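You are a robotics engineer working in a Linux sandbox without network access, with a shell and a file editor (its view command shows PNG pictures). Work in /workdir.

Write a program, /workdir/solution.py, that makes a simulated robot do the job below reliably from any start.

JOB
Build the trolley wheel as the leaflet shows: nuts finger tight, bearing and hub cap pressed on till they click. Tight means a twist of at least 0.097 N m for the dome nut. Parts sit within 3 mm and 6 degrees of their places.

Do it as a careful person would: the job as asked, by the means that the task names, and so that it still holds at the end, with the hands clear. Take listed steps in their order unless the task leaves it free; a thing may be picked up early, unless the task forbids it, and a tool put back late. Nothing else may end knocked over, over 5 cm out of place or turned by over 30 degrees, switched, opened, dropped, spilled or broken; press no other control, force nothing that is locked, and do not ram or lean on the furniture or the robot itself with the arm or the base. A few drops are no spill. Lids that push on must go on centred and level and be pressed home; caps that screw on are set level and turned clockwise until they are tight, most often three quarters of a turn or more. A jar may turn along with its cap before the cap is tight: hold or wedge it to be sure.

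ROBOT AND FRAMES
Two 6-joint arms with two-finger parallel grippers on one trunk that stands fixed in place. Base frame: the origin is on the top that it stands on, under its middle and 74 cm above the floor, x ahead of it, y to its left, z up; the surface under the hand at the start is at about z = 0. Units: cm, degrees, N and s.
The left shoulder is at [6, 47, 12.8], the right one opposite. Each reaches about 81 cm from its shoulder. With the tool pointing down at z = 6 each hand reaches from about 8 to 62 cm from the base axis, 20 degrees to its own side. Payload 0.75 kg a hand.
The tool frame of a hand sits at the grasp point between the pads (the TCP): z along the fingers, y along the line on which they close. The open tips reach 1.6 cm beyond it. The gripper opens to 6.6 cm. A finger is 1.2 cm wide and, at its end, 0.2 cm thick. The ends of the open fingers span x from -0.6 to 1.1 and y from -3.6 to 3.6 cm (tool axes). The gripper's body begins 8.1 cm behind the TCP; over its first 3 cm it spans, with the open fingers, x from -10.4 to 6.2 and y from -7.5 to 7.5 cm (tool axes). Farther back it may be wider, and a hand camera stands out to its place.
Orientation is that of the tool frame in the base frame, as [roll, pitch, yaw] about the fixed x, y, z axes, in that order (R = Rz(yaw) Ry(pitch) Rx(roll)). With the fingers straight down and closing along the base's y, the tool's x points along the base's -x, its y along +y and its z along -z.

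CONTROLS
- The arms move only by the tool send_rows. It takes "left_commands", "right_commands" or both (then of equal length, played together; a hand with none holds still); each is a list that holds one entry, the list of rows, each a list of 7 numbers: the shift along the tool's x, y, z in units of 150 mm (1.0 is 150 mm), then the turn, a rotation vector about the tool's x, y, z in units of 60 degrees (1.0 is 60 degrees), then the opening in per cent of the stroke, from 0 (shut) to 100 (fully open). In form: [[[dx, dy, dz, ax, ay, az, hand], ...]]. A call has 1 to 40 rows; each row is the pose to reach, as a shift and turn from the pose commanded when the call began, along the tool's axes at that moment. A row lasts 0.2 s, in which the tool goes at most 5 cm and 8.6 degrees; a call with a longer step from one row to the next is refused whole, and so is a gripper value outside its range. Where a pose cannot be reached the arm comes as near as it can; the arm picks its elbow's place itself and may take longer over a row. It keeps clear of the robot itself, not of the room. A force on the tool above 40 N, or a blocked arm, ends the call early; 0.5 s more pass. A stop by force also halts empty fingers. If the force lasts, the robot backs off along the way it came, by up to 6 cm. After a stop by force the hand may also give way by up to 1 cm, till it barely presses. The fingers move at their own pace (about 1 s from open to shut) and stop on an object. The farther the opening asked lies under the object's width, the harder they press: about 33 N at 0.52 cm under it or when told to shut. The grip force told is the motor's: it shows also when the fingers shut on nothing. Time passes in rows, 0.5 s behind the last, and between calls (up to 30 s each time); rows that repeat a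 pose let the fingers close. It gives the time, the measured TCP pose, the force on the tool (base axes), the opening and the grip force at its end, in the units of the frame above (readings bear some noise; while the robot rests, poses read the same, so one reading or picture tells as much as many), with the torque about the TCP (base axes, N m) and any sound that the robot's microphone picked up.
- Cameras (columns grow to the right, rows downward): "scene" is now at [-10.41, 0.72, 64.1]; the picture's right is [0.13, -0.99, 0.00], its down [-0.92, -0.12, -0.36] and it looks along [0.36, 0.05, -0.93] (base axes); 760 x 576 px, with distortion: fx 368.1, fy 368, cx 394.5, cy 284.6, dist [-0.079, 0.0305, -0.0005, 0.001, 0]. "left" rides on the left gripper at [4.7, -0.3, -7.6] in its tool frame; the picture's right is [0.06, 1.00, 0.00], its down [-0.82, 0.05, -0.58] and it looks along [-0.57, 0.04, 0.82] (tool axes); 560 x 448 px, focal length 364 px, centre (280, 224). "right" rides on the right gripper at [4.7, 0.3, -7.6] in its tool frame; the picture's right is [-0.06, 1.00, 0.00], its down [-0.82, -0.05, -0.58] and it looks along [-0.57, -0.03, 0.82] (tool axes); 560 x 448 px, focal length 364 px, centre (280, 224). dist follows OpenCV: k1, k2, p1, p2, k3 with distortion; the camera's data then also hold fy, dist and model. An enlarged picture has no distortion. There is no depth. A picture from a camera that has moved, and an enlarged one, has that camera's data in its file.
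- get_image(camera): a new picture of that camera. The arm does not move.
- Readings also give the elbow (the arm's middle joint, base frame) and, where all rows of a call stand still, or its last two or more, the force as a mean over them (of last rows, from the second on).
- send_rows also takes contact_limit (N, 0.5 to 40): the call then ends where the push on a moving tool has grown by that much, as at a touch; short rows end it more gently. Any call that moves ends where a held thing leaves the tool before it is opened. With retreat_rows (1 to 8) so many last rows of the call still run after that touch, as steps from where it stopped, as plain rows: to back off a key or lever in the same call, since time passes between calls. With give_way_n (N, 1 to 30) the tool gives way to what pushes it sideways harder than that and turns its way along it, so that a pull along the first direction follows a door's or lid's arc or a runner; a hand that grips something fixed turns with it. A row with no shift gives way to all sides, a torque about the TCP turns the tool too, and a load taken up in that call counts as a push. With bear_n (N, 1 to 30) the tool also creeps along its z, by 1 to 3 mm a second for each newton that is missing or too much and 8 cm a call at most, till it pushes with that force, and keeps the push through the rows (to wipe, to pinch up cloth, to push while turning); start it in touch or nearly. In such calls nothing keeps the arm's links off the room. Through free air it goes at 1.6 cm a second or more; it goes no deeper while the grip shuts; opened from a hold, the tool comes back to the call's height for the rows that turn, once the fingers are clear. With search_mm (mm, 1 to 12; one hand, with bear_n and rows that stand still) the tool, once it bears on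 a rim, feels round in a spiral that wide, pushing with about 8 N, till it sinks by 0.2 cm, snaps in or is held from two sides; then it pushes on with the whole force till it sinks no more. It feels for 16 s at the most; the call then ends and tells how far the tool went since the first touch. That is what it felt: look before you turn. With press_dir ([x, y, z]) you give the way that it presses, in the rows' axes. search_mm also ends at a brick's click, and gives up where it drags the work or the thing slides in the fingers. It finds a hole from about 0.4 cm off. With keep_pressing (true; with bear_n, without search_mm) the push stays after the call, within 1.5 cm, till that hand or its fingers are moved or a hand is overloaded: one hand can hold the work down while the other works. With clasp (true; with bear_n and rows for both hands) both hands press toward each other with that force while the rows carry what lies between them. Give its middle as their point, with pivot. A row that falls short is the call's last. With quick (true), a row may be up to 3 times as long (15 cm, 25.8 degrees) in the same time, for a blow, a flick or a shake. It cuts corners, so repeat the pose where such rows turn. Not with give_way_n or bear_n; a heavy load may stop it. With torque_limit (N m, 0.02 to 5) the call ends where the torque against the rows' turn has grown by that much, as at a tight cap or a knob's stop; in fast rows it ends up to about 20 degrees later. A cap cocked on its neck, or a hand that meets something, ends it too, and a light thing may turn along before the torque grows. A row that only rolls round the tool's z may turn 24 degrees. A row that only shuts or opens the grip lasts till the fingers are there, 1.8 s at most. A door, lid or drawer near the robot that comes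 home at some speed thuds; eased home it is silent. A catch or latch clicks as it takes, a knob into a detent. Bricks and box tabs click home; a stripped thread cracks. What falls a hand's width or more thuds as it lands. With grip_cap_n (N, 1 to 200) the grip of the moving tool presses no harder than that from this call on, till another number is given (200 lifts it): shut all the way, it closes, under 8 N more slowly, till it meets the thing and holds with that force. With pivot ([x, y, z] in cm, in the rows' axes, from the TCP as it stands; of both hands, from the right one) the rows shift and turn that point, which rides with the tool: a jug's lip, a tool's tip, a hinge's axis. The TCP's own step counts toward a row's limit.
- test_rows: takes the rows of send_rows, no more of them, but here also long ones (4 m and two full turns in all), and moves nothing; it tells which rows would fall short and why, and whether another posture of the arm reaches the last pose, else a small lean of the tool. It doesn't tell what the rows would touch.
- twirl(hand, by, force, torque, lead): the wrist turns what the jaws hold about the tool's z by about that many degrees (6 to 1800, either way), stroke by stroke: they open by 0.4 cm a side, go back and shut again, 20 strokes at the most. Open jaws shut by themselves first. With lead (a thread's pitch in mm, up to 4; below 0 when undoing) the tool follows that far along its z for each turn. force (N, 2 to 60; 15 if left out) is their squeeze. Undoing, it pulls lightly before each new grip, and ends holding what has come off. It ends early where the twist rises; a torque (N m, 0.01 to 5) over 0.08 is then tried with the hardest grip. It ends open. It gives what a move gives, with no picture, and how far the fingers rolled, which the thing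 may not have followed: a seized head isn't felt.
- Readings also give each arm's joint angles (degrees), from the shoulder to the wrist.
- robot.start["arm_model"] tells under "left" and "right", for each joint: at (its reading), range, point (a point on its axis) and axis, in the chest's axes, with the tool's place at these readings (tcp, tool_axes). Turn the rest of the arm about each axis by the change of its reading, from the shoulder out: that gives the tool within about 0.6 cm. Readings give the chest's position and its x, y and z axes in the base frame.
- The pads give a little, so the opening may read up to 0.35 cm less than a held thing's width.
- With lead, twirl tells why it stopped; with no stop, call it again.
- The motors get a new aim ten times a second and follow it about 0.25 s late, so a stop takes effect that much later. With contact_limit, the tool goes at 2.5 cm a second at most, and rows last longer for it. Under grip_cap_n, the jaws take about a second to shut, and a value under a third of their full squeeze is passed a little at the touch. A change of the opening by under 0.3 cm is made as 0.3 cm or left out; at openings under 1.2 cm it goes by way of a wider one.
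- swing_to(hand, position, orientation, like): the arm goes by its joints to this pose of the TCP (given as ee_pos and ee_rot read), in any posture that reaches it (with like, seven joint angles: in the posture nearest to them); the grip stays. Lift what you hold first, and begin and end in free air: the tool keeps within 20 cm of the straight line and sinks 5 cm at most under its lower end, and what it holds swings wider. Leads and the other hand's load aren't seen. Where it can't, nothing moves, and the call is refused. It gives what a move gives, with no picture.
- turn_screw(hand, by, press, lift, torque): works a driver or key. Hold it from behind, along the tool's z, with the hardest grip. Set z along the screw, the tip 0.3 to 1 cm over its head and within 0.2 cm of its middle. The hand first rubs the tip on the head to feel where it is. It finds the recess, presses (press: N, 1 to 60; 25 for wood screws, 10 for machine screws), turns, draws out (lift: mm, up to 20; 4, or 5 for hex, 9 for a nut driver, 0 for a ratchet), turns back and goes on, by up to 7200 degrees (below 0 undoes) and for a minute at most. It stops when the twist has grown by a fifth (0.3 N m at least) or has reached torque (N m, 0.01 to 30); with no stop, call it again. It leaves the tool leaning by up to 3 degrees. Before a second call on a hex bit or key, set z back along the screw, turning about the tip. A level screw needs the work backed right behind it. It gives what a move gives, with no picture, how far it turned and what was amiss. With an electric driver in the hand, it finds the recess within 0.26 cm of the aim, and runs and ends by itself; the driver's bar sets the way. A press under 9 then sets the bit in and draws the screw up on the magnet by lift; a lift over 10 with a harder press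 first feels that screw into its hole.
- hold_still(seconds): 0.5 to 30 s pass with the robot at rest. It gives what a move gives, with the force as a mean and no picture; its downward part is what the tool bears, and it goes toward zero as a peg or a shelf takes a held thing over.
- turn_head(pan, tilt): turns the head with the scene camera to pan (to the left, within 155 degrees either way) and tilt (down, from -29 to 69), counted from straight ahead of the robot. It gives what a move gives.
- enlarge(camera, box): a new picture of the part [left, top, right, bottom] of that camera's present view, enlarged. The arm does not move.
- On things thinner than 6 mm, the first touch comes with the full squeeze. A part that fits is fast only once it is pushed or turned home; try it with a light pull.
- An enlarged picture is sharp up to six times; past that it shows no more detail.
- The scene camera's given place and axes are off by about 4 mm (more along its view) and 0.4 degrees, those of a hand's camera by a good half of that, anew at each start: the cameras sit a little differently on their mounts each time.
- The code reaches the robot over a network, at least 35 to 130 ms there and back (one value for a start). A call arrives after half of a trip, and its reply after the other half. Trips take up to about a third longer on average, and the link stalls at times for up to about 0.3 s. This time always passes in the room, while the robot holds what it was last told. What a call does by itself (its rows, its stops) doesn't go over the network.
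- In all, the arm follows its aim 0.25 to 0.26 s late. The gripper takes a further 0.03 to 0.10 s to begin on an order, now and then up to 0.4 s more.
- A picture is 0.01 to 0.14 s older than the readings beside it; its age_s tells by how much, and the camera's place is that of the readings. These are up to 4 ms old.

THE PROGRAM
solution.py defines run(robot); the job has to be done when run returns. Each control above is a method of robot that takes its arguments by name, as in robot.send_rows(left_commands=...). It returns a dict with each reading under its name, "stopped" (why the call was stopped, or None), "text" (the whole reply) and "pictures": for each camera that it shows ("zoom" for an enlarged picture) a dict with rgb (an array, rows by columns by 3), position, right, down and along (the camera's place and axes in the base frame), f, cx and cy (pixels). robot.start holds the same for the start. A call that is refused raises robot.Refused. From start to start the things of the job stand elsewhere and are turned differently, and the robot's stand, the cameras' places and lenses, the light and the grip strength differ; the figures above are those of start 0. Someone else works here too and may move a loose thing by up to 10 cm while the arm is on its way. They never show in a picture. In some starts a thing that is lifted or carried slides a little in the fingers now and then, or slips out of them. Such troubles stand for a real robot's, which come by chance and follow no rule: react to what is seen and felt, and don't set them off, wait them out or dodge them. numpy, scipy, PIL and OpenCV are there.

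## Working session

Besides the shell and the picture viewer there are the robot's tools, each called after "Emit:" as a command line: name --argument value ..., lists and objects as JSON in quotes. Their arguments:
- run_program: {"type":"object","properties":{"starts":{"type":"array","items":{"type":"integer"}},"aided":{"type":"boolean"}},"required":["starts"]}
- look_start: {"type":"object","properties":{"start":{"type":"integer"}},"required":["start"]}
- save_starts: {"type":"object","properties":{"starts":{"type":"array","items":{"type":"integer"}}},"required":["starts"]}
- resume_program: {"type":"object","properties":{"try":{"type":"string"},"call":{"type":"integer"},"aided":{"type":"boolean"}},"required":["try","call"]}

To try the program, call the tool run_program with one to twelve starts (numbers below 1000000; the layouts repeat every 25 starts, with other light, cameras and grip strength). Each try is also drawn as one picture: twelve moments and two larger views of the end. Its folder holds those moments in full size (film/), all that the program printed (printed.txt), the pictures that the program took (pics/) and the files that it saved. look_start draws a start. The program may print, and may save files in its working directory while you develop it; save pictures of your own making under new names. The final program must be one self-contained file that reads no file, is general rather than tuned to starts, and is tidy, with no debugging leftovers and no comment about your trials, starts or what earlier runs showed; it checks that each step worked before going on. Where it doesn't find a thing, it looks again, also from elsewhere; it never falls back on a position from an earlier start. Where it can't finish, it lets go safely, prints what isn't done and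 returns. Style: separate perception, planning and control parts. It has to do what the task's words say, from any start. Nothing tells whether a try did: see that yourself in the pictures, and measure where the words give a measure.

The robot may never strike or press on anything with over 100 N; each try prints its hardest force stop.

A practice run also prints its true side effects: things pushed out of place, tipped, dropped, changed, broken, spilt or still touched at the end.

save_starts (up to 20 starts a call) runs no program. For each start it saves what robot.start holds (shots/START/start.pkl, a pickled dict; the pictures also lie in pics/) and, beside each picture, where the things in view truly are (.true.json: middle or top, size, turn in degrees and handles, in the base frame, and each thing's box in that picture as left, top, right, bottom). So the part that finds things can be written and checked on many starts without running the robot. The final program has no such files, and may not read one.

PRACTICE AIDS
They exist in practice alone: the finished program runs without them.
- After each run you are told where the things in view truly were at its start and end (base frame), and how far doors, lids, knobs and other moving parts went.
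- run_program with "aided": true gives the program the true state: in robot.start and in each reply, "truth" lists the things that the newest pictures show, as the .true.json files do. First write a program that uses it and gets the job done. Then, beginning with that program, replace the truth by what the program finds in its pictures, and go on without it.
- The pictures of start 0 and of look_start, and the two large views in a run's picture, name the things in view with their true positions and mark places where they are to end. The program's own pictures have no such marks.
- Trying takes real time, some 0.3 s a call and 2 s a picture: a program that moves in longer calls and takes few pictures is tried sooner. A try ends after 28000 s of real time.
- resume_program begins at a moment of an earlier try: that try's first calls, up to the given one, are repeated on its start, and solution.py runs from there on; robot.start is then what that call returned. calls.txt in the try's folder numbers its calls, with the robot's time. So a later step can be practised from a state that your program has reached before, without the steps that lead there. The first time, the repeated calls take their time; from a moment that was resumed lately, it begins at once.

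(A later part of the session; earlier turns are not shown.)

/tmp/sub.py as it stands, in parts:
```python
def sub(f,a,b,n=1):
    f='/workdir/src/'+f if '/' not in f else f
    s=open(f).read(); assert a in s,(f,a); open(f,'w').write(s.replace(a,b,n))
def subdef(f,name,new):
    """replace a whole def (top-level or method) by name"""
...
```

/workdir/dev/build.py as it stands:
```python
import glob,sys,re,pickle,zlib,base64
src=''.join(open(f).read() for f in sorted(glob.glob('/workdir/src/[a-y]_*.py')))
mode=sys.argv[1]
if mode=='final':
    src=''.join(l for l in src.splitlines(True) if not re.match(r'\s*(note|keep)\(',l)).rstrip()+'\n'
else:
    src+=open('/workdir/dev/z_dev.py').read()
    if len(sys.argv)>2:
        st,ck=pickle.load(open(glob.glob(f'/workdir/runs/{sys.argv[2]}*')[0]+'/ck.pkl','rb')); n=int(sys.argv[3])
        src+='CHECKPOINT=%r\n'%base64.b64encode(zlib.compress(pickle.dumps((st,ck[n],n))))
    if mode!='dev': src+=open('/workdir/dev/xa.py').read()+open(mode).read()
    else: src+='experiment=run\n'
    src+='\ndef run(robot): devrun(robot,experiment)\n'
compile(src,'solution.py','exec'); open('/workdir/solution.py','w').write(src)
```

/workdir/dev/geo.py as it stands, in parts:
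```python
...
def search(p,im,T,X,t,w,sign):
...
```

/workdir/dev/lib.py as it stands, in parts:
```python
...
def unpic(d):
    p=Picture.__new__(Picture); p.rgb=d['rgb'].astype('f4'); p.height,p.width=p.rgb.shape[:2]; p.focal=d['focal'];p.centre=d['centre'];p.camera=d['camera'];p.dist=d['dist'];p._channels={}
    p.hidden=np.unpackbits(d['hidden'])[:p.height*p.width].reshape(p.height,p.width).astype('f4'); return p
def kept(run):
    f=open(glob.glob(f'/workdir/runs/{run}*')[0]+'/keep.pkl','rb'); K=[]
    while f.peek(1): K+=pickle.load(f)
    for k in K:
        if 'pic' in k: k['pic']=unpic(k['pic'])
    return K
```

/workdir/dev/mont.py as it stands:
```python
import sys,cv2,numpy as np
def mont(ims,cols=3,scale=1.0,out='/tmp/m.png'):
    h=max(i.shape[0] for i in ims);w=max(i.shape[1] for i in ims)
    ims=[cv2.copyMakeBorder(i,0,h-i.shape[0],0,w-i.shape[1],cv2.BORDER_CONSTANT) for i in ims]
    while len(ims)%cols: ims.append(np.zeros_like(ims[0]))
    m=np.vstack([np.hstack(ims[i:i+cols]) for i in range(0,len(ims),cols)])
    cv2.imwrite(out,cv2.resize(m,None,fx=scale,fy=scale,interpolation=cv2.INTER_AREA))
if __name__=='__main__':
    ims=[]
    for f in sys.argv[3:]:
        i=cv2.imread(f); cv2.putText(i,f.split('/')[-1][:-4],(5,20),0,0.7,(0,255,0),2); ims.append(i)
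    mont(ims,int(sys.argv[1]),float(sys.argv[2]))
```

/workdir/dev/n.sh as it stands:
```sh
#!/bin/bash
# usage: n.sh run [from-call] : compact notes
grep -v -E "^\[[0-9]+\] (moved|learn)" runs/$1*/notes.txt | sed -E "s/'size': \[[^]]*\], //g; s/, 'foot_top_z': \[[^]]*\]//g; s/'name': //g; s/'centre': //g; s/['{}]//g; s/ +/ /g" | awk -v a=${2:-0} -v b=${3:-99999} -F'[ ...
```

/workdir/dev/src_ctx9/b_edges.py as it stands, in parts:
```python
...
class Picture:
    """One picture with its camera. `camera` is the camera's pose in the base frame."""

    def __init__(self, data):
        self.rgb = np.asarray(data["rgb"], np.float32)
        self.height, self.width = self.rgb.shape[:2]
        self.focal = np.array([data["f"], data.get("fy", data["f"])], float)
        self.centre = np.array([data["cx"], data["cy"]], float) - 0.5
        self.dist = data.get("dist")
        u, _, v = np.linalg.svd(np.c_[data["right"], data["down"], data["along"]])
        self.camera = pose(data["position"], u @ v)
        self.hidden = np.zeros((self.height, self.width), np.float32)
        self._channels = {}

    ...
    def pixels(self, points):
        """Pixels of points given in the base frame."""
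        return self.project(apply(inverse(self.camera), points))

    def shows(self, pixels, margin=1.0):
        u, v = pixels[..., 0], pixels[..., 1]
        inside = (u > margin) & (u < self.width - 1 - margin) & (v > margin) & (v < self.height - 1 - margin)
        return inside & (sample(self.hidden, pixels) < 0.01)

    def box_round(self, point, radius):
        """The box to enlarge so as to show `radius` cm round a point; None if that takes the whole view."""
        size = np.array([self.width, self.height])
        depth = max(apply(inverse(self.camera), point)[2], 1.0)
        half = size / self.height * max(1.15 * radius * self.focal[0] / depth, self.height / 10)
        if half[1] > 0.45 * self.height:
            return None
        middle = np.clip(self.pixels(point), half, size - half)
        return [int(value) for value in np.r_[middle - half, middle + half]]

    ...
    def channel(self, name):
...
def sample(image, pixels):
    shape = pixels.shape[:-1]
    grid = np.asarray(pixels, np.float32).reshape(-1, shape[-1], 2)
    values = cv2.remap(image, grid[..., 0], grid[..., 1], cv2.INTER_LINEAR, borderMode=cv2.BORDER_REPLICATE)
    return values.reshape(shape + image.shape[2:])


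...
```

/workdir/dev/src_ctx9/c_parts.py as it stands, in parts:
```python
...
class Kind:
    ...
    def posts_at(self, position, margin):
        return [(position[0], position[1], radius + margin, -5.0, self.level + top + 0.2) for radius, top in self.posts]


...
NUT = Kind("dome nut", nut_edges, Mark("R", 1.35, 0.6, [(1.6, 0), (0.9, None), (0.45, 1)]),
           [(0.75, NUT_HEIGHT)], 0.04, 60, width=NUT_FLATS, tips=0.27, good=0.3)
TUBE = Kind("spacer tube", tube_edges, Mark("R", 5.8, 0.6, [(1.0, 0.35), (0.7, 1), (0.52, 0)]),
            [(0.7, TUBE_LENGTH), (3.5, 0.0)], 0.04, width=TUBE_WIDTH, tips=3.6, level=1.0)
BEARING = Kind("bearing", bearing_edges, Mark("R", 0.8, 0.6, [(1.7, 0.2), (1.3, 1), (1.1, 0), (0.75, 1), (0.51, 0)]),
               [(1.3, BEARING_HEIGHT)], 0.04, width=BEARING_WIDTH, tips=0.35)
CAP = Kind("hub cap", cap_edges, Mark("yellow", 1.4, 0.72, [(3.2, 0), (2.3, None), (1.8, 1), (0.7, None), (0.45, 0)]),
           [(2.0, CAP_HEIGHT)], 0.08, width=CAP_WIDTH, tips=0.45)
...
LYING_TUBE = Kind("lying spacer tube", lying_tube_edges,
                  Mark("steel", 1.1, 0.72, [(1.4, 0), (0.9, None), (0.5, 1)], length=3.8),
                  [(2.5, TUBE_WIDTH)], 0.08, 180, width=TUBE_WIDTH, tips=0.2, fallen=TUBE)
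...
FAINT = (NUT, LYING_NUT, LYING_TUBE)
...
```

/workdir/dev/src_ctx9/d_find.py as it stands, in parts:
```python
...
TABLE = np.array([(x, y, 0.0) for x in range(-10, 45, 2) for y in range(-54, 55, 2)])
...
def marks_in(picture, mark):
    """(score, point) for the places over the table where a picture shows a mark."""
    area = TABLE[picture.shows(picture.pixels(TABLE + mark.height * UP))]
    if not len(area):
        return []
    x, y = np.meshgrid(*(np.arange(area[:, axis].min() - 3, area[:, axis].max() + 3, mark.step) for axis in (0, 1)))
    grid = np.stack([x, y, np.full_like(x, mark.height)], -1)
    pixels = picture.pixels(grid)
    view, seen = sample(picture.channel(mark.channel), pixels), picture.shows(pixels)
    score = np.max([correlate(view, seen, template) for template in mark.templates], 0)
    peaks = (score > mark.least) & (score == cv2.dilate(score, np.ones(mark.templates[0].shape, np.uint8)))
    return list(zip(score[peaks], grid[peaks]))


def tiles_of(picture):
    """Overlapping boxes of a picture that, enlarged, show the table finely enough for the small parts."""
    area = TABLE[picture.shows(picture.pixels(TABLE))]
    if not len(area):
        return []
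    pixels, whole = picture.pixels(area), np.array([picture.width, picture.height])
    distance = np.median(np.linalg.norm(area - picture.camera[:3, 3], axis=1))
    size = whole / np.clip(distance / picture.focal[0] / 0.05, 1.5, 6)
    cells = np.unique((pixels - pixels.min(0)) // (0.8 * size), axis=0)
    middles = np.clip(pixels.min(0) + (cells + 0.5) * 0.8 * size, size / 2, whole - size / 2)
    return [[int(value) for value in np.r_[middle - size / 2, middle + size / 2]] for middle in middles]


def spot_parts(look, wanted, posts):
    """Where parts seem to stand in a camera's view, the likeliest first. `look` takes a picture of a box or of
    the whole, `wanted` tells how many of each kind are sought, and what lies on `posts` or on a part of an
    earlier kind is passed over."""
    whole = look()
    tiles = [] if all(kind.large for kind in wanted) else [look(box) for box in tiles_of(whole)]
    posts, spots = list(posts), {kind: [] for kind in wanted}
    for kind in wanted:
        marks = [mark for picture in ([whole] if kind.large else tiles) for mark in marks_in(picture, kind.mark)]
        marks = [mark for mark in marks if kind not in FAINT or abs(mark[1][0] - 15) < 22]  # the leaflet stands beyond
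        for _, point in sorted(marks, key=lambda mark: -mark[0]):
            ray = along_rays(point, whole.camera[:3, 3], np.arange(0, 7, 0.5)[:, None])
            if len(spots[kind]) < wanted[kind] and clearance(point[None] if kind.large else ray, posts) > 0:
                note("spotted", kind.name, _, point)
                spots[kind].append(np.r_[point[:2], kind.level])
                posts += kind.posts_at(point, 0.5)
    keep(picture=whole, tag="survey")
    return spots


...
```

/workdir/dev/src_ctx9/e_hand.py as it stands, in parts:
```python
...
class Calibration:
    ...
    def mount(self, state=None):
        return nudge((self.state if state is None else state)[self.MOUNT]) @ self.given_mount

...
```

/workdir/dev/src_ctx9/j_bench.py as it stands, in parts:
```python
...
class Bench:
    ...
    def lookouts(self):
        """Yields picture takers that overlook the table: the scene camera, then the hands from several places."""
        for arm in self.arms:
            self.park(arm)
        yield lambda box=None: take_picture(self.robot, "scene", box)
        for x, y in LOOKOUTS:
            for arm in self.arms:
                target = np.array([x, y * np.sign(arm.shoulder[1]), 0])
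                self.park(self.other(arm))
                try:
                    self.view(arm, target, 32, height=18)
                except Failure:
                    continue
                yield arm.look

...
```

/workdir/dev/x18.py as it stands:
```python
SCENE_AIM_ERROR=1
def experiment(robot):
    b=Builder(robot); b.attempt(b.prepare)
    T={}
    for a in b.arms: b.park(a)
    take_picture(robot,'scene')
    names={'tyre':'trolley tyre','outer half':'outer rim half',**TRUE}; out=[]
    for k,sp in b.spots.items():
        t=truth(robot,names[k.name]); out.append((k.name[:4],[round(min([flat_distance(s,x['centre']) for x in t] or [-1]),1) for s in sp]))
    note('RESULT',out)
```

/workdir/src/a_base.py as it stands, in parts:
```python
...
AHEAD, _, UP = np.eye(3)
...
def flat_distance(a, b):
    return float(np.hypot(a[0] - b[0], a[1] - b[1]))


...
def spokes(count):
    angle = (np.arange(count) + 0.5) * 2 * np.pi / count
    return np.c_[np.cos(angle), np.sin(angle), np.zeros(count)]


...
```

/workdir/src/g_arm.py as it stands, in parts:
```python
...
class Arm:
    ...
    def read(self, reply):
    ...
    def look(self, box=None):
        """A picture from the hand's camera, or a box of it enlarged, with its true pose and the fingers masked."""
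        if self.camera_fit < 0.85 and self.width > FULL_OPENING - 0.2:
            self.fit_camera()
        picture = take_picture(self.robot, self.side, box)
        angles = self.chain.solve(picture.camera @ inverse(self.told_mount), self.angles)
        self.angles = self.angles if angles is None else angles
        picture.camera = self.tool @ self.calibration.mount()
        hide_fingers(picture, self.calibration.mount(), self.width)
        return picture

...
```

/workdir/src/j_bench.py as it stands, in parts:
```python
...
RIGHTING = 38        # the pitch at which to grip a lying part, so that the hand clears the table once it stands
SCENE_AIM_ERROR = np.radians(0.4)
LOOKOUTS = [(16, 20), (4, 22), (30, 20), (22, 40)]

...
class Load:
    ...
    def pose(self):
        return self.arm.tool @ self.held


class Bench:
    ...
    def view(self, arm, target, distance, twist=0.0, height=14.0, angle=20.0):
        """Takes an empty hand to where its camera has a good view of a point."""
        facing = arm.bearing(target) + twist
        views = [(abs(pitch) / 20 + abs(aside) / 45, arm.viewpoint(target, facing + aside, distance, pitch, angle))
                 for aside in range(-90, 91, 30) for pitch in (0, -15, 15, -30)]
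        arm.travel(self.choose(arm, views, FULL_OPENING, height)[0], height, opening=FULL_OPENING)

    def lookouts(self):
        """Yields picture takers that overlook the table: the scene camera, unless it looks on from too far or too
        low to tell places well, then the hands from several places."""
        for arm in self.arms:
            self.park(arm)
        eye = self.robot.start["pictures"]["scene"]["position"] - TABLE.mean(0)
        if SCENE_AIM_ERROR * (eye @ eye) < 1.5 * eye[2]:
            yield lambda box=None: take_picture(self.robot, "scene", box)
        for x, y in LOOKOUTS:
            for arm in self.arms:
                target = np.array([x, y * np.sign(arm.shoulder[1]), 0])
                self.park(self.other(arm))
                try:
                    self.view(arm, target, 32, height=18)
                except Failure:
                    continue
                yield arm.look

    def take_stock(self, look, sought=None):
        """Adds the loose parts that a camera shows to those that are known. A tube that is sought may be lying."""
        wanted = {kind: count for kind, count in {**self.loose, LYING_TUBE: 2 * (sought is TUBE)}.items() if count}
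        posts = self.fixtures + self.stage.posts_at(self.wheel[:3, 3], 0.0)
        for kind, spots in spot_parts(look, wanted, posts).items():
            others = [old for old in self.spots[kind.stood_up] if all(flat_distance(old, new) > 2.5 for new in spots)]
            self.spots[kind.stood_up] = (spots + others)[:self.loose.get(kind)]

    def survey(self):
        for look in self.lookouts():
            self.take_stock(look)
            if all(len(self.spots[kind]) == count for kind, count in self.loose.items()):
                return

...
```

```bash
cd /workdir && cat > /tmp/v.py <<'E'
exec(open('/workdir/dev/lib.py').read())
import re,os
KN={k.name:k for k in (NUT,CAP,BEARING,TUBE)}
def ringblue(p,kind,pt):
    px=p.pixels(pt+(kind.radius+1.0)*spokes(24)); s=p.shows(px)
    b=sample(p.channel('blue'),px)[s]
    t=p.pixels(TABLE); t=sample(p.channel('blue'),t)[p.shows(t)]
    return np.median(b),np.percentile(t,75)
ims=[]; T=[]
for d in sorted(glob.glob('runs/053_*')+glob.glob('runs/051_*')):
    run=os.path.basename(d)
    K=[k for k in kept(run) if k.get('tag')=='survey']
    by={k.get('call'):k for k in K}
    for l in open(d+'/notes.txt'):
        m=re.match(r'\[(\d+)\] spotted (.*?) ([\d.]+) \[(.*)\]',l)
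        if not m or m[2] not in KN or m[2]=='spacer tube': continue
        k=by.get(int(m[1]))
        if k is None: print('no',list(K[0].keys())); break
        pt=np.array(m[4].split(),float); b,t=ringblue(k['pic'],KN[m[2]],pt); T.append((b,b/t))
        if b/t<0.6 or pt[0]>34 or float(m[3])<0.63:
            print(run,m[1],m[2],m[3],pt,round(b,1),round(t,1))
            u=k['pic'].pixels(pt); ims.append(cv2.resize(cv2.getRectSubPix(k['pic'].rgb[...,::-1].astype('u1').copy(),(70,70),tuple(map(float,u))),(140,140)))
T=np.array(T); print(np.percentile(T,[0,2,5,10,50,100],axis=0).T)
mont(ims,8)
E
python3 /tmp/v.py
```

```text
051_start213 492 dome nut 0.64 [ 33.73 -31.76   1.35] 2.8 20.0
051_start213 536 dome nut 0.64 [ 36.89 -38.64   1.35] 18.8 17.9
051_start213 601 hub cap 0.77 [ 36.02 -34.16   1.4 ] 19.4 23.0
051_start214 593 dome nut 0.69 [ -6.82 -51.84   1.35] -1.0 21.5
051_start220 609 hub cap 0.75 [44.82 10.49  1.4 ] -3.5 25.0
053_start205 74 dome nut 0.77 [  8.64 -22.67   1.35] 10.1 19.5
053_start205 114 hub cap 0.97 [  1.95 -25.87   1.4 ] 9.5 16.5
053_start205 157 hub cap 0.74 [ 45.87 -19.33   1.4 ] -8.9 20.3
053_start212 92 dome nut 0.61 [ -4.85 -30.16   1.35] 17.5 24.3
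053_start212 137 hub cap 0.75 [43.91 15.73  1.4 ] -4.6 26.7
053_start214 87 bearing 0.61 [  6.76 -19.93   0.8 ] 16.6 17.8
053_start214 119 dome nut 0.86 [35.07 14.2   1.35] 19.9 20.8
053_start214 131 hub cap 0.74 [ 41.55 -15.33   1.4 ] -6.0 21.6
053_start217 145 dome nut 0.61 [26.67 30.49  1.35] -5.5 27.5
[[-8.94  3.38 12.97 15.29 21.22 31.05]
 [-0.44  0.17  0.73  0.77  0.91  1.15]]
```

View /tmp/m.png

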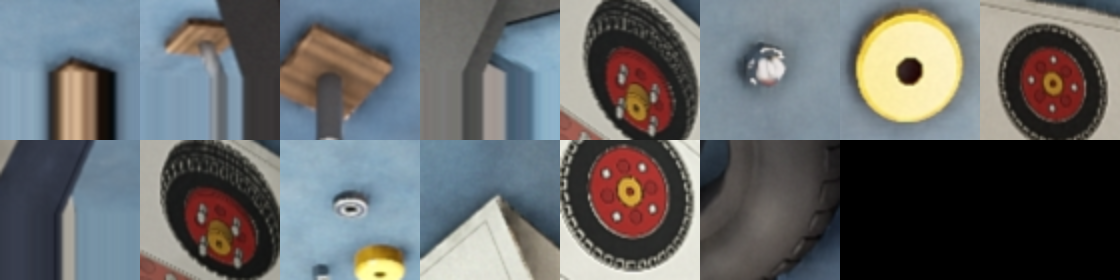

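```bash
cd /workdir && cp -r src dev/src_ctx10 && cat > /tmp/e.py <<'E'
import sys; sys.path.insert(0,'dev')
from sub import sub,subdef
J='src/j_bench.py'
sub(J,"LOOKOUTS = [(16, 20), (4, 22), (30, 20), (22, 40)]","LOOKOUTS = [(18, 23), (4, 22), (28, 38), (22, 14), (12, 36)]")
sub(J,"self.view(arm, target, 32, height=18)","self.view(arm, target, 43, height=18)")
subdef(J,'take_stock','''    def take_stock(self, look, sought=None):
        """Adds the loose parts that a camera shows to those that are known. A tube that is sought may be lying."""
        wanted = {kind: count for kind, count in {**self.loose, LYING_TUBE: 2 * (sought is TUBE)}.items() if count}
        posts = self.fixtures + self.stage.posts_at(self.wheel[:3, 3], 0.0)
        for kind, spots in spot_parts(look, wanted, posts).items():
            known = self.spots[kind.stood_up]
            known += [new for new in spots if all(flat_distance(old, new) > max(2.5, kind.radius) for old in known)]
''')
sub(J,"if all(len(self.spots[kind]) == count for","if all(len(self.spots[kind]) >= count for")
D='src/d_find.py'
sub(D,'''        marks = [mark for mark in marks if kind not in FAINT or abs(mark[1][0] - 15) < 22]  # the leaflet stands beyond
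''','''        if kind in (*FAINT, CAP):  # the leaflet's pictures, which stand beyond, pass for these
            marks = [mark for mark in marks if abs(mark[1][0] - 15) < 22]
''')
E
python3 /tmp/e.py && sed -n 128,145p src/j_bench.py && python3 dev/build.py dev/x18.py
```

```text
    def lookouts(self):
        """Yields picture takers that overlook the table: the scene camera, unless it looks on from too far or too
        low to tell places well, then the hands from several places."""
        for arm in self.arms:
            self.park(arm)
        eye = self.robot.start["pictures"]["scene"]["position"] - TABLE.mean(0)
        if SCENE_AIM_ERROR * (eye @ eye) < 1.5 * eye[2]:
            yield lambda box=None: take_picture(self.robot, "scene", box)
        for x, y in LOOKOUTS:
            for arm in self.arms:
                target = np.array([x, y * np.sign(arm.shoulder[1]), 0])
                self.park(self.other(arm))
                try:
                    self.view(arm, target, 43, height=18)
                except Failure:
                    continue
                yield arm.look
```

Emit:
run_program --starts '[200,203,205,207,212,214,217,219,220,223]' --aided true

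```text
start 200: the program ran to its end; ended at 116 s after 101 calls; force stops 0; side effects: none; picture: runs/054_start200/film.png
truly, at the start (base frame, cm): studded rim half middle [14.0, -4.4, 3.0], turned -72.0 degrees; trolley tyre middle [15.8, 26.0, 2.5], turned -75.0 degrees; outer rim half middle [26.3, -23.2, 2.0], turned -21.0 degrees; spacer tube middle [20.7, -36.3, 3.4], turned -108.0 degrees; dome nut middle [3.8, -25.2, 0.9], turned -83.0 degrees; peg block middle [20.7, -36.3, 1.2], turned -108.0 degrees
truly, at the end (base frame, cm): studded rim half middle [14.0, -4.4, 3.0], turned -72.0 degrees; trolley tyre middle [15.8, 26.0, 2.5], turned -75.0 degrees; outer rim half middle [26.3, -23.2, 2.0], turned -21.0 degrees; spacer tube middle [20.7, -36.3, 3.4], turned -108.0 degrees; dome nut middle [5.2, -18.9, 0.9], turned -51.0 degrees; dome nut middle [3.8, -15.4, 0.9], turned -106.0 degrees; dome nut middle [3.8, -25.2, 0.9], turned -83.0 degrees; dome nut middle [12.8, -28.2, 0.9], turned -91.0 degrees; wheel bearing middle [9.8, -22.6, 0.4], turned -104.0 degrees; hub cap middle [9.8, -33.7, 0.7], turned -110.0 degrees; peg block middle [20.7, -36.3, 1.2], turned -108.0 degrees

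start 203: the program ran to its end; ended at 118 s after 100 calls; force stops 0; side effects: none; picture: runs/054_start203/film.png
truly, at the start (base frame, cm): studded rim half middle [22.0, -2.0, 3.0], turned -26.0 degrees; trolley tyre middle [23.3, 24.4, 2.5], turned -89.0 degrees; outer rim half middle [24.9, -20.1, 2.0], turned -52.0 degrees; spacer tube middle [26.5, -37.5, 3.4], turned -84.0 degrees; dome nut middle [4.2, -8.8, 0.9], turned -51.0 degrees; dome nut middle [5.3, -16.0, 0.9], turned -96.0 degrees; dome nut middle [7.1, -25.9, 0.9], turned -90.0 degrees; dome nut middle [11.8, -35.3, 0.9], turned -53.0 degrees; wheel bearing middle [9.4, -8.7, 0.4], turned -58.0 degrees; hub cap middle [12.8, -26.5, 0.7], turned -106.0 degrees; peg block middle [26.5, -37.5, 1.2], turned -84.0 degrees; leaflet middle [49.7, 10.4, 13.3], turned -97.0 degrees
truly, at the end (base frame, cm): studded rim half middle [22.0, -2.0, 3.0], turned -26.0 degrees; trolley tyre middle [23.3, 24.4, 2.5], turned -89.0 degrees; outer rim half middle [24.9, -20.1, 2.0], turned -52.0 degrees; spacer tube middle [26.5, -37.5, 3.4], turned -84.0 degrees; dome nut middle [4.2, -8.8, 0.9], turned -51.0 degrees; dome nut middle [5.3, -16.0, 0.9], turned -96.0 degrees; dome nut middle [7.1, -25.9, 0.9], turned -90.0 degrees; dome nut middle [11.8, -35.3, 0.9], turned -53.0 degrees; wheel bearing middle [9.4, -8.7, 0.4], turned -58.0 degrees; hub cap middle [12.8, -26.5, 0.7], turned -106.0 degrees; peg block middle [26.5, -37.5, 1.2], turned -84.0 degrees; leaflet middle [49.7, 10.4, 13.3], turned -97.0 degrees

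start 205: the program ran to its end; ended at 157 s after 149 calls; force stops 0; side effects: none; picture: runs/054_start205/film.png
truly, at the start (base frame, cm): studded rim half middle [13.8, -10.4, 3.0], turned -37.0 degrees; trolley tyre middle [22.4, 18.7, 2.5], turned -68.0 degrees; outer rim half middle [25.3, -32.4, 2.0], turned -64.0 degrees; spacer tube middle [28.2, -45.2, 3.4], turned -105.0 degrees; dome nut middle [1.8, -14.5, 0.9], turned -84.0 degrees; dome nut middle [12.1, -31.4, 0.9], turned -108.0 degrees; dome nut middle [9.1, -22.7, 0.9], turned -100.0 degrees; dome nut middle [8.2, -28.1, 0.9], turned -74.0 degrees; wheel bearing middle [13.2, -26.5, 0.4], turned -108.0 degrees; hub cap middle [2.3, -25.6, 0.7], turned -96.0 degrees; peg block middle [28.2, -45.2, 1.2], turned -105.0 degrees; leaflet middle [50.5, -12.4, 13.3], turned -86.0 degrees
truly, at the end (base frame, cm): studded rim half middle [13.8, -10.4, 3.0], turned -37.0 degrees; trolley tyre middle [22.4, 18.7, 2.5], turned -68.0 degrees; outer rim half middle [25.3, -32.4, 2.0], turned -64.0 degrees; spacer tube middle [28.2, -45.2, 3.4], turned -105.0 degrees; dome nut middle [1.8, -14.5, 0.9], turned -84.0 degrees; dome nut middle [12.1, -31.4, 0.9], turned -108.0 degrees; dome nut middle [9.1, -22.7, 0.9], turned -100.0 degrees; dome nut middle [8.2, -28.1, 0.9], turned -74.0 degrees; wheel bearing middle [13.2, -26.5, 0.4], turned -108.0 degrees; hub cap middle [2.3, -25.6, 0.7], turned -96.0 degrees; peg block middle [28.2, -45.2, 1.2], turned -105.0 degrees; leaflet middle [50.5, -12.4, 13.3], turned -86.0 degrees

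start 207: the program ran to its end; ended at 105 s after 101 calls; force stops 0; side effects: none; picture: runs/054_start207/film.png
truly, at the start (base frame, cm): studded rim half middle [18.9, 0.5, 3.0], turned -46.0 degrees; trolley tyre middle [17.3, 24.8, 2.5], turned -79.0 degrees; outer rim half middle [25.4, -20.1, 2.0], turned -40.0 degrees; spacer tube middle [28.2, -35.0, 3.4], turned -98.0 degrees; dome nut middle [7.5, -22.0, 0.9], turned -66.0 degrees; dome nut middle [10.8, -11.7, 0.9], turned -82.0 degrees; dome nut middle [14.4, -24.3, 0.9], turned -90.0 degrees; dome nut middle [0.0, -23.6, 0.9], turned -66.0 degrees; wheel bearing middle [12.1, -17.1, 0.4], turned -72.0 degrees; hub cap middle [4.6, -28.7, 0.7], turned -104.0 degrees; leaflet middle [43.5, 11.7, 13.3], turned -82.0 degrees; peg block middle [28.2, -35.0, 1.2], turned -98.0 degrees
truly, at the end (base frame, cm): studded rim half middle [18.9, 0.5, 3.0], turned -46.0 degrees; trolley tyre middle [17.3, 24.8, 2.5], turned -79.0 degrees; outer rim half middle [25.4, -20.1, 2.0], turned -40.0 degrees; spacer tube middle [28.2, -35.0, 3.4], turned -98.0 degrees; dome nut middle [7.5, -22.0, 0.9], turned -66.0 degrees; dome nut middle [10.8, -11.7, 0.9], turned -82.0 degrees; dome nut middle [14.4, -24.3, 0.9], turned -90.0 degrees; dome nut middle [0.0, -23.6, 0.9], turned -66.0 degrees; wheel bearing middle [12.1, -17.1, 0.4], turned -72.0 degrees; hub cap middle [4.6, -28.7, 0.7], turned -104.0 degrees; peg block middle [28.2, -35.0, 1.2], turned -98.0 degrees; leaflet middle [43.5, 11.7, 13.3], turned -82.0 degrees

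start 212: the program ran to its end; ended at 127 s after 125 calls; force stops 0; side effects: none; picture: runs/054_start212/film.png
truly, at the start (base frame, cm): studded rim half middle [20.5, -4.1, 3.0], turned -41.0 degrees; trolley tyre middle [23.6, 22.3, 2.5], turned -104.0 degrees; outer rim half middle [23.8, -22.7, 2.0], turned -51.0 degrees; spacer tube middle [20.5, -37.2, 3.4], turned -62.0 degrees; wheel bearing middle [2.7, -9.7, 0.4], turned -111.0 degrees; hub cap middle [5.3, -21.4, 0.7], turned -83.0 degrees; leaflet middle [49.4, 1.6, 13.3], turned -85.0 degrees; peg block middle [20.5, -37.2, 1.2], turned -62.0 degrees
truly, at the end (base frame, cm): studded rim half middle [20.5, -4.1, 3.0], turned -41.0 degrees; trolley tyre middle [23.6, 22.3, 2.5], turned -104.0 degrees; outer rim half middle [23.8, -22.7, 2.0], turned -51.0 degrees; spacer tube middle [20.5, -37.2, 3.4], turned -62.0 degrees; dome nut middle [12.8, -24.5, 0.9], turned -69.0 degrees; dome nut middle [6.4, -16.6, 0.9], turned -55.0 degrees; dome nut middle [7.5, -26.2, 0.9], turned -60.0 degrees; dome nut middle [13.9, -36.6, 0.9], turned -117.0 degrees; wheel bearing middle [2.7, -9.7, 0.4], turned -111.0 degrees; hub cap middle [5.3, -21.4, 0.7], turned -83.0 degrees; peg block middle [20.5, -37.2, 1.2], turned -62.0 degrees

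start 214: the program ran to its end; ended at 131 s after 127 calls; force stops 0; side effects: none; picture: runs/054_start214/film.png
truly, at the start (base frame, cm): studded rim half middle [13.1, 0.0, 3.0], turned -8.0 degrees; trolley tyre middle [14.4, 23.5, 2.5], turned -98.0 degrees; outer rim half middle [22.2, -15.6, 2.0], turned -80.0 degrees; spacer tube middle [26.4, -34.1, 3.4], turned -78.0 degrees; dome nut middle [1.3, -6.9, 0.9], turned -99.0 degrees; dome nut middle [-2.2, -19.0, 0.9], turned -102.0 degrees; dome nut middle [6.5, -30.8, 0.9], turned -78.0 degrees; dome nut middle [8.5, -35.8, 0.9], turned -87.0 degrees; wheel bearing middle [8.5, -20.2, 0.4], turned -56.0 degrees; hub cap middle [11.2, -28.7, 0.7], turned -83.0 degrees; peg block middle [26.4, -34.1, 1.2], turned -78.0 degrees; leaflet middle [46.0, -6.4, 13.3], turned -88.0 degrees
truly, at the end (base frame, cm): studded rim half middle [13.1, 0.0, 3.0], turned -8.0 degrees; trolley tyre middle [14.4, 23.5, 2.5], turned -98.0 degrees; outer rim half middle [22.2, -15.6, 2.0], turned -80.0 degrees; spacer tube middle [26.4, -34.1, 3.4], turned -78.0 degrees; dome nut middle [1.3, -6.9, 0.9], turned -99.0 degrees; dome nut middle [-2.2, -19.0, 0.9], turned -102.0 degrees; dome nut middle [6.5, -30.8, 0.9], turned -78.0 degrees; dome nut middle [8.5, -35.8, 0.9], turned -87.0 degrees; wheel bearing middle [8.5, -20.2, 0.4], turned -56.0 degrees; hub cap middle [11.2, -28.7, 0.7], turned -83.0 degrees; peg block middle [26.4, -34.1, 1.2], turned -78.0 degrees; leaflet middle [46.0, -6.4, 13.3], turned -88.0 degrees

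start 217: the program ran to its end; ended at 134 s after 124 calls; force stops 0; side effects: none; picture: runs/054_start217/film.png
truly, at the start (base frame, cm): studded rim half middle [22.4, -1.2, 3.0], turned -68.0 degrees; trolley tyre middle [20.9, 27.1, 2.5], turned -56.0 degrees; outer rim half middle [32.3, -21.6, 2.0], turned -77.0 degrees; spacer tube middle [26.2, -33.5, 3.4], turned -68.0 degrees; dome nut middle [4.7, -5.5, 0.9], turned -75.0 degrees; dome nut middle [16.4, -27.1, 0.9], turned -110.0 degrees; dome nut middle [-0.6, -21.3, 0.9], turned -99.0 degrees; dome nut middle [9.0, -18.0, 0.9], turned -120.0 degrees; wheel bearing middle [12.5, -12.2, 0.4], turned -66.0 degrees; hub cap middle [18.7, -19.5, 0.7], turned -128.0 degrees; peg block middle [26.2, -33.5, 1.2], turned -68.0 degrees; leaflet middle [50.7, 10.5, 13.3], turned -91.0 degrees
truly, at the end (base frame, cm): studded rim half middle [22.4, -1.2, 3.0], turned -68.0 degrees; trolley tyre middle [20.9, 27.1, 2.5], turned -56.0 degrees; outer rim half middle [32.3, -21.6, 2.0], turned -77.0 degrees; spacer tube middle [26.2, -33.5, 3.4], turned -68.0 degrees; dome nut middle [4.7, -5.5, 0.9], turned -75.0 degrees; dome nut middle [16.4, -27.1, 0.9], turned -110.0 degrees; dome nut middle [-0.6, -21.3, 0.9], turned -99.0 degrees; dome nut middle [9.0, -18.0, 0.9], turned -120.0 degrees; wheel bearing middle [12.5, -12.2, 0.4], turned -66.0 degrees; hub cap middle [18.7, -19.5, 0.7], turned -128.0 degrees; peg block middle [26.2, -33.5, 1.2], turned -68.0 degrees; leaflet middle [50.7, 10.5, 13.3], turned -91.0 degrees

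start 219: the program ran to its end; ended at 82 s after 76 calls; force stops 0; side effects: none; picture: runs/054_start219/film.png
truly, at the start (base frame, cm): studded rim half middle [15.4, 4.2, 3.0], turned -57.0 degrees; trolley tyre middle [12.4, 24.9, 2.5], turned -95.0 degrees; outer rim half middle [32.5, -21.7, 2.0], turned -33.0 degrees; spacer tube middle [19.5, -28.4, 3.4], turned -115.0 degrees; dome nut middle [12.1, -19.1, 0.9], turned -71.0 degrees; dome nut middle [-0.3, -9.3, 0.9], turned -107.0 degrees; dome nut middle [0.7, -25.7, 0.9], turned -79.0 degrees; dome nut middle [3.4, -22.1, 0.9], turned -59.0 degrees; wheel bearing middle [16.5, -20.4, 0.4], turned -87.0 degrees; hub cap middle [0.0, -16.8, 0.7], turned -58.0 degrees; peg block middle [19.5, -28.4, 1.2], turned -115.0 degrees
truly, at the end (base frame, cm): studded rim half middle [15.4, 4.2, 3.0], turned -57.0 degrees; trolley tyre middle [12.4, 24.9, 2.5], turned -95.0 degrees; outer rim half middle [32.5, -21.7, 2.0], turned -33.0 degrees; spacer tube middle [19.5, -28.4, 3.4], turned -115.0 degrees; dome nut middle [12.1, -19.1, 0.9], turned -71.0 degrees; dome nut middle [-0.3, -9.3, 0.9], turned -107.0 degrees; dome nut middle [0.7, -25.7, 0.9], turned -79.0 degrees; dome nut middle [3.4, -22.1, 0.9], turned -59.0 degrees; wheel bearing middle [16.5, -20.4, 0.4], turned -87.0 degrees; hub cap middle [0.0, -16.8, 0.7], turned -58.0 degrees; peg block middle [19.5, -28.4, 1.2], turned -115.0 degrees

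start 220: the program ran to its end; ended at 113 s after 103 calls; force stops 0; side effects: none; picture: runs/054_start220/film.png
truly, at the start (base frame, cm): studded rim half middle [20.2, -4.1, 3.0], turned -62.0 degrees; trolley tyre middle [20.4, 23.5, 2.5], turned -58.0 degrees; outer rim half middle [23.6, -22.4, 2.0], turned -50.0 degrees; spacer tube middle [20.0, -39.0, 3.4], turned -74.0 degrees; dome nut middle [6.2, -11.0, 0.9], turned -64.0 degrees; dome nut middle [0.7, -10.2, 0.9], turned -67.0 degrees; dome nut middle [7.4, -19.7, 0.9], turned -97.0 degrees; dome nut middle [12.4, -37.0, 0.9], turned -73.0 degrees; wheel bearing middle [11.2, -21.0, 0.4], turned -95.0 degrees; hub cap middle [10.1, -31.0, 0.7], turned -79.0 degrees; peg block middle [20.0, -39.0, 1.2], turned -74.0 degrees; leaflet middle [48.4, -4.7, 13.3], turned -93.0 degrees
truly, at the end (base frame, cm): studded rim half middle [20.2, -4.1, 3.0], turned -62.0 degrees; trolley tyre middle [20.4, 23.5, 2.5], turned -58.0 degrees; outer rim half middle [23.6, -22.4, 2.0], turned -50.0 degrees; spacer tube middle [20.0, -39.0, 3.4], turned -74.0 degrees; dome nut middle [6.2, -11.0, 0.9], turned -64.0 degrees; dome nut middle [0.7, -10.2, 0.9], turned -67.0 degrees; dome nut middle [7.4, -19.7, 0.9], turned -97.0 degrees; dome nut middle [12.4, -37.0, 0.9], turned -73.0 degrees; wheel bearing middle [11.2, -21.0, 0.4], turned -95.0 degrees; hub cap middle [10.1, -31.0, 0.7], turned -79.0 degrees; peg block middle [20.0, -39.0, 1.2], turned -74.0 degrees

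start 223: the program ran to its end; ended at 114 s after 104 calls; force stops 0; side effects: none; picture: runs/054_start223/film.png
truly, at the start (base frame, cm): studded rim half middle [21.3, -1.9, 3.0], turned -9.0 degrees; trolley tyre middle [8.3, 20.7, 2.5], turned -88.0 degrees; outer rim half middle [25.6, -21.0, 2.0], turned -67.0 degrees; spacer tube middle [31.2, -34.9, 3.4], turned -90.0 degrees; dome nut middle [12.7, -21.9, 0.9], turned -100.0 degrees; dome nut middle [0.3, -19.0, 0.9], turned -60.0 degrees; dome nut middle [12.4, -17.2, 0.9], turned -94.0 degrees; dome nut middle [3.1, -24.5, 0.9], turned -78.0 degrees; wheel bearing middle [7.4, -12.2, 0.4], turned -88.0 degrees; hub cap middle [8.2, -30.1, 0.7], turned -107.0 degrees; leaflet middle [48.4, -5.2, 13.3], turned -93.0 degrees; peg block middle [31.2, -34.9, 1.2], turned -90.0 degrees
truly, at the end (base frame, cm): studded rim half middle [21.3, -1.9, 3.0], turned -9.0 degrees; trolley tyre middle [8.3, 20.7, 2.5], turned -88.0 degrees; outer rim half middle [25.6, -21.0, 2.0], turned -67.0 degrees; spacer tube middle [31.2, -34.9, 3.4], turned -90.0 degrees; dome nut middle [12.7, -21.9, 0.9], turned -100.0 degrees; dome nut middle [0.3, -19.0, 0.9], turned -60.0 degrees; dome nut middle [12.4, -17.2, 0.9], turned -94.0 degrees; dome nut middle [3.1, -24.5, 0.9], turned -78.0 degrees; wheel bearing middle [7.4, -12.2, 0.4], turned -88.0 degrees; hub cap middle [8.2, -30.1, 0.7], turned -107.0 degrees; peg block middle [31.2, -34.9, 1.2], turned -90.0 degrees
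```

```bash
cd /workdir && for d in runs/054_*; do echo -n "$(basename $d) "; dev/n.sh $(basename $d) | grep -E "RESULT|FAIL|Trace" | cut -c1-200; done; for r in 205 217; do echo == $r; dev/n.sh 054_start$r | grep -E "spotted" | cut -c1-100 | paste -sd' ' | sed 's/spotted //g' | cut -c1-1800; done
```

```text
054_start200 [101] RESULT [(tyre, [0.8]), (oute, [2.2]), (hub , [3.2]), (bear, [1.5]), (spac, [2.4]), (dome, [1.2, 1.6, 1.4, 1.9])]
054_start203 [100] RESULT [(tyre, [0.6]), (oute, [1.6]), (hub , [1.1]), (bear, [1.2]), (spac, [1.4]), (dome, [0.9, 0.8, 1.2, 1.8])]
054_start205 [149] RESULT [(tyre, [0.5]), (oute, [1.1]), (hub , [0.7]), (bear, [1.0]), (spac, [1.0]), (dome, [1.1, 29.8, 0.5, 0.7, 1.2])]
054_start207 [101] RESULT [(tyre, [0.9]), (oute, [2.0]), (hub , [1.7]), (bear, [1.1]), (spac, [2.0]), (dome, [1.3, 0.9, 0.8, 0.8])]
054_start212 [125] RESULT [(tyre, [1.0]), (oute, [1.6]), (hub , [0.5]), (bear, [0.5]), (spac, [0.9]), (dome, [0.9, 1.0, 0.6, 0.4])]
054_start214 [127] RESULT [(tyre, [0.8]), (oute, [1.0]), (hub , [0.9]), (bear, [0.5]), (spac, [0.9]), (dome, [0.4, 0.7, 0.9, 18.8])]
054_start217 [124] RESULT [(tyre, [1.3]), (oute, [1.9]), (hub , [1.6]), (bear, [0.5]), (spac, [1.3]), (dome, [1.3, 0.5, 0.6, 0.5])]
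054_start219 [76] RESULT [(tyre, [0.8]), (oute, [2.6]), (hub , [1.5]), (bear, [1.4]), (spac, [1.8]), (dome, [1.3, 0.9, 1.8, 0.8])]
054_start220 [103] RESULT [(tyre, [0.6]), (oute, [2.8]), (hub , [0.4, 3.3]), (bear, [0.6]), (spac, [3.7]), (dome, [8.9, 0.6, 2.3, 22.2])]
054_start223 [104] RESULT [(tyre, [0.9]), (oute, [1.2]), (hub , [0.3]), (bear, [0.1]), (spac, [0.6]), (dome, [0.6, 0.5, 0.4, 0.5])]
== 205
[9] studded half 0.96 [16.54 -5.9 2.6 ] [9] studded half 0.94 [ 28.15 -27.8 2.6 ] [56] tyre 0.89 [21.95 18.57 4. ] [56] outer half 0.9 [ 24.17 -32.45 2.6 ] [56] bearing 0.67 [ 12.33 -27.02 0.8 ] [56] dome nut 0.83 [ 11.07 -31.91 1.35] [56] dome nut 0.72 [ 28.89 -55.98 1.35] [79] tyre 0.82 [19.68 17.77 4. ] [79] outer half 0.99 [ 24.84 -31.75 2.6 ] [79] hub cap 0.95 [ 1.65 -25.91 1.4 ] [79] bearing 0.8 [ 12.6 -26.34 0.8 ] [79] dome nut 0.86 [ 11.73 -31.25 1.35] [79] dome nut 0.8 [ 7.65 -28.05 1.35] [79] dome nut 0.78 [ 8.38 -22.75 1.35] [79] dome nut 0.75 [ 0.64 -14.78 1.35] [102] tyre 0.89 [21.66 19.18 4. ] [102] outer half 0.87 [ 24.5 -33.09 2.6 ] [102] bearing 0.66 [ 12.48 -27.65 0.8 ] [102] dome nut 0.84 [ 8.31 -23.84 1.35] [102] dome nut 0.82 [ 7.36 -29.29 1.35] [102] dome nut 0.81 [ 11.29 -32.64 1.35] [102] dome nut 0.75 [ 0.96 -15.4 1.35] [126] tyre 0.82 [19.39 17.55 4. ] [126] outer half 0.85 [ 24.5 -30.7 2.6] [126] hub cap 0.97 [ 1.73 -25.95 1.4 ] [126] bearing 0.74 [ 12.73 -26.41 0.8 ] [126] dome nut 0.86 [ 7.76 -28.13 1.35] [126] dome nut 0.86 [ 11.84 -31.25 1.35] [126] dome nut 0.84 [ 0.75 -14.89 1.35] [126] dome nut 0.84 [ 8.49 -22.82 1.35] [147] outer half 0.99 [ 24.92 -31.45 2.6 ] [147] bearing 0.77 [ 12.41 -26.02 0.8 ] [147] spacer tube 0.82 [ 28.18 -44.23 5.8 ]
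== 217
[9] studded half 0.91 [25.83 -0.92 2.6 ] [9] studded half 0.8 [ 38.44 -23.82 2.6 ] [53] tyre 0.87 [19.68 27.66 4. ] [53] outer half 0.95 [ 30.81 -20.5 2.6 ] [53] hub cap 0.86 [ 17.69 -18.31 1.4 ] [53] spacer tube 0.67 [ 25.18 -32.64 5.8 ] [53] dome nut 0.84 [ 15.4 -26.24 1.35] [75] tyre 0.74 [19.41 25.43 4. ] [75] outer half 0.98 [ 31.8 -21.46 2.6 ] [75] hub cap 0.98 [ 18.31 -19.69 1.4 ] [75] bearing 0.79 [ 12.05 -12.46 0.8 ] [75] spacer tube 0.83 [ 26.27 -33.36 5.8 ] [75] dome nut 0.92 [ 16.24 -27.22 1.35] [75] dome nut 0.88 [ 8.64 -18.31 1.35] [75] dome nut 0.81 [ -0.89 -21.84 1.35] [98] tyre 0.86 [19.95 26.84 4. ] [98] outer half 0.85 [ 30.47 -21.49 2.6 ] [98] hub cap 0.84 [ 17.95 -18.89 1.4 ] [98] bearing 0.73 [ 11.86 -11.97 0.8 ] [98] spacer tube 0.69 [ 25.55 -33.41 5.8 ] [98] dome nut 0.85 [ 15.65 -26.85 1.35] [98] dome nut 0.84 [ 8.27 -17.65 1.35] [98] dome nut 0.82 [ -1.22 -21.07 1.35] [121] tyre 0.72 [19.39 25.5 4. ] [121] hub cap 0.96 [ 18.53 -19.69 1.4 ] [121] bearing 0.8 [ 12.26 -12.29 0.8 ] [121] spacer tube 0.84 [ 26.55 -33.18 5.8 ] [121] dome nut 0.92 [ 4.31 -5.8 1.35] [121] dome nut 0.91 [ 16.49 -27.04 1.35] [121] dome nut 0.89 [ 8.85 -18.09 1.35] [121] dome nut 0.83 [ -0.71 -21.65 1.35]
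```

```bash
cd /workdir && for r in 214 220; do echo == $r; dev/n.sh 054_start$r | grep -E "spotted dome" | cut -c1-100 | paste -sd' ' | sed 's/spotted dome nut //g' | cut -c1-1800; done; cat > /tmp/e.py <<'E'
import sys; sys.path.insert(0,'dev')
from sub import sub,subdef
J='src/j_bench.py'
sub(J,"SCENE_AIM_ERROR = np.radians(0.4)\n","")
sub(J,'''the scene camera, unless it looks on from too far or too
        low to tell places well, then the hands from several places."""''','''the scene camera, then the hands from several places."""''')
sub(J,'''        eye = self.robot.start["pictures"]["scene"]["position"] - TABLE.mean(0)
        if SCENE_AIM_ERROR * (eye @ eye) < 1.5 * eye[2]:
            yield lambda''','''        yield lambda''')
B='src/b_edges.py'
sub(B,'''    """One picture with its camera. `camera` is the camera's pose in the base frame."""

    def __init__(self, data):
''','''    """One picture with its camera. `camera` is the camera's pose in the base frame, and `aim_error` the degrees
    by which that may be off."""

    def __init__(self, data):
''')
sub(B,'''        self.camera = pose(data["position"], u @ v)
''','''        self.camera, self.aim_error = pose(data["position"], u @ v), 0.4
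''')
sub(B,'''    def box_round(self''','''    def pinpoints(self, points):
        """Whether the picture shows points from near and steeply enough to tell their places on the table."""
        rays = self.camera[:3, 3] - points
        return self.shows(self.pixels(points)) & (np.radians(self.aim_error) * (rays ** 2).sum(-1) < 1.5 * rays[..., 2])

    def box_round(self''')
sub('src/g_arm.py','''        picture.camera = self.tool @ self.calibration.mount()
        hide''','''        picture.camera, picture.aim_error = self.tool @ self.calibration.mount(), 0.9
        hide''')
D='src/d_find.py'
sub(D,"area = TABLE[picture.shows(picture.pixels(TABLE + mark.height * UP))]","area = TABLE[picture.pinpoints(TABLE + mark.height * UP)]")
sub(D,'''    pixels = picture.pixels(grid)
    view, seen = sample(picture.channel(mark.channel), pixels), picture.shows(pixels)
''','''    view, seen = sample(picture.channel(mark.channel), picture.pixels(grid)), picture.pinpoints(grid)
''')
sub(D,"area = TABLE[picture.shows(picture.pixels(TABLE))]","area = TABLE[picture.pinpoints(TABLE)]")
sub('dev/lib.py',"p._channels={}","p._channels={};p.aim_error=0.4")
E
python3 /tmp/e.py; python3 - <<'E'
import json,glob,re,numpy as np
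S={}
for f in glob.glob('/workdir/runs/*/pics/000_scene.json'):
    s=int(re.search(r'start(\d+)',f)[1]); e=np.array(json.load(open(f))['position'])
    err=[np.radians(.4)*((e-p)**2).sum()/e[2] for p in ([17,0,0],[17,40,0],[17,-40,0])]
    if abs(e[2]-64)>3 or abs(e[0]+10)>5: S[s]=(e.round().tolist(),np.round(err,1).tolist())
for s in sorted(S,key=lambda s:S[s][1][0]): print(s,*S[s],end=' | ')
E
```

```text
== 214
[77] 0.74 [ -2.64 -18.96 1.35] [100] 0.85 [ 5.8 -30.89 1.35] [100] 0.76 [ -2.82 -18.67 1.35] [124] 0.87 [ 1.47 -7.76 1.35] [124] 0.84 [ 6.02 -31.4 1.35] [124] 0.77 [ -2.38 -19.55 1.35] [124] 0.62 [ 27.07 -32.89 1.35]
== 220
[54] 0.76 [ 15.15 -11.18 1.35] [77] 0.9 [ 6.78 -19.84 1.35] [100] 0.87 [ 3.98 -11.69 1.35] [100] 0.81 [ 4.78 -20.56 1.35] [100] 0.77 [ -5.33 -50.31 1.35] [100] 0.72 [ 16.13 -12.45 1.35]
214 [-51.0, -50.0, 107.0] [1.2, 1.6, 1.1] | 222 [-68.0, -25.0, 76.0] [1.2, 1.6, 1.2] | 18 [-25.0, -54.0, 140.0] [1.2, 1.5, 1.1] | 19 [-82.0, -71.0, 100.0] [1.7, 2.2, 1.4] | 203 [-103.0, -31.0, 123.0] [1.7, 2.0, 1.7] | 200 [-27.0, -155.0, 148.0] [2.3, 2.9, 1.8] | 15 [-66.0, -193.0, 103.0] [3.7, 4.9, 2.8] | 212 [-103.0, -243.0, 120.0] [5.1, 6.4, 4.1] | 
```

```bash
cd /workdir && python3 - <<'E'
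import sys; sys.path.insert(0,'dev')
from sub import sub,subdef
sub('src/b_edges.py','''        rays = self.camera[:3, 3] - points
        return self.shows(self.pixels(points)) & (np.radians(self.aim_error) * (rays ** 2).sum(-1) < 1.5 * rays[..., 2])
''','''        rays = self.camera[:3, 3] - points
        sharply = np.radians(self.aim_error) * (rays ** 2).sum(-1) < 2.5 * rays[..., 2]
        return self.shows(self.pixels(points)) & sharply
''')
sub('src/g_arm.py',"self.calibration.mount(), 0.9","self.calibration.mount(), 1.5")
E
python3 dev/build.py dev && python3 dev/lint.py | head
```

```text
undefined ['copy', 'pickle', 'time', 'zlib', 'CHECKPOINT', 'contextlib', 'base64', 'traceback']
unused resumed now
unused def __getattr__
unused const _KEEP
677 122 keep(picture=picture, tag=kind.name, kind=kind.edges.__name__, guess=guess, place=fit.place, spread=spread, tilt=tilt)
703 130 note("locate held", kind.name, fit.share, fit.count, difference(inverse(guess) @ fit.pose, np.eye(4)) * [1, 1, 1, 57, 57, 57])
1092 122 note("force", reply[self.side + "_force"], np.degrees(np.array(aims[first:first + 20]) - self.angles)[:8])
1094 145 note("moved", self.side, self.tool[:3, 3], difference(self.tool, path[-1])[:3], np.degrees(self.aim - self.angles), np.degrees(last_run))
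1368 121 note("chose", cost(option), goal[:3, 3], wrap(facing_of(goal) - arm.bearing(goal[:3, 3])), tilt_of(goal))
1766 190 note("seated", kind.name, fit and (inverse(self.wheel) @ fit.pose)[:3, 2:].T, [(t["centre"], t["tilt"]) for t in self.robot.truth or [] if "rim" in t[
```

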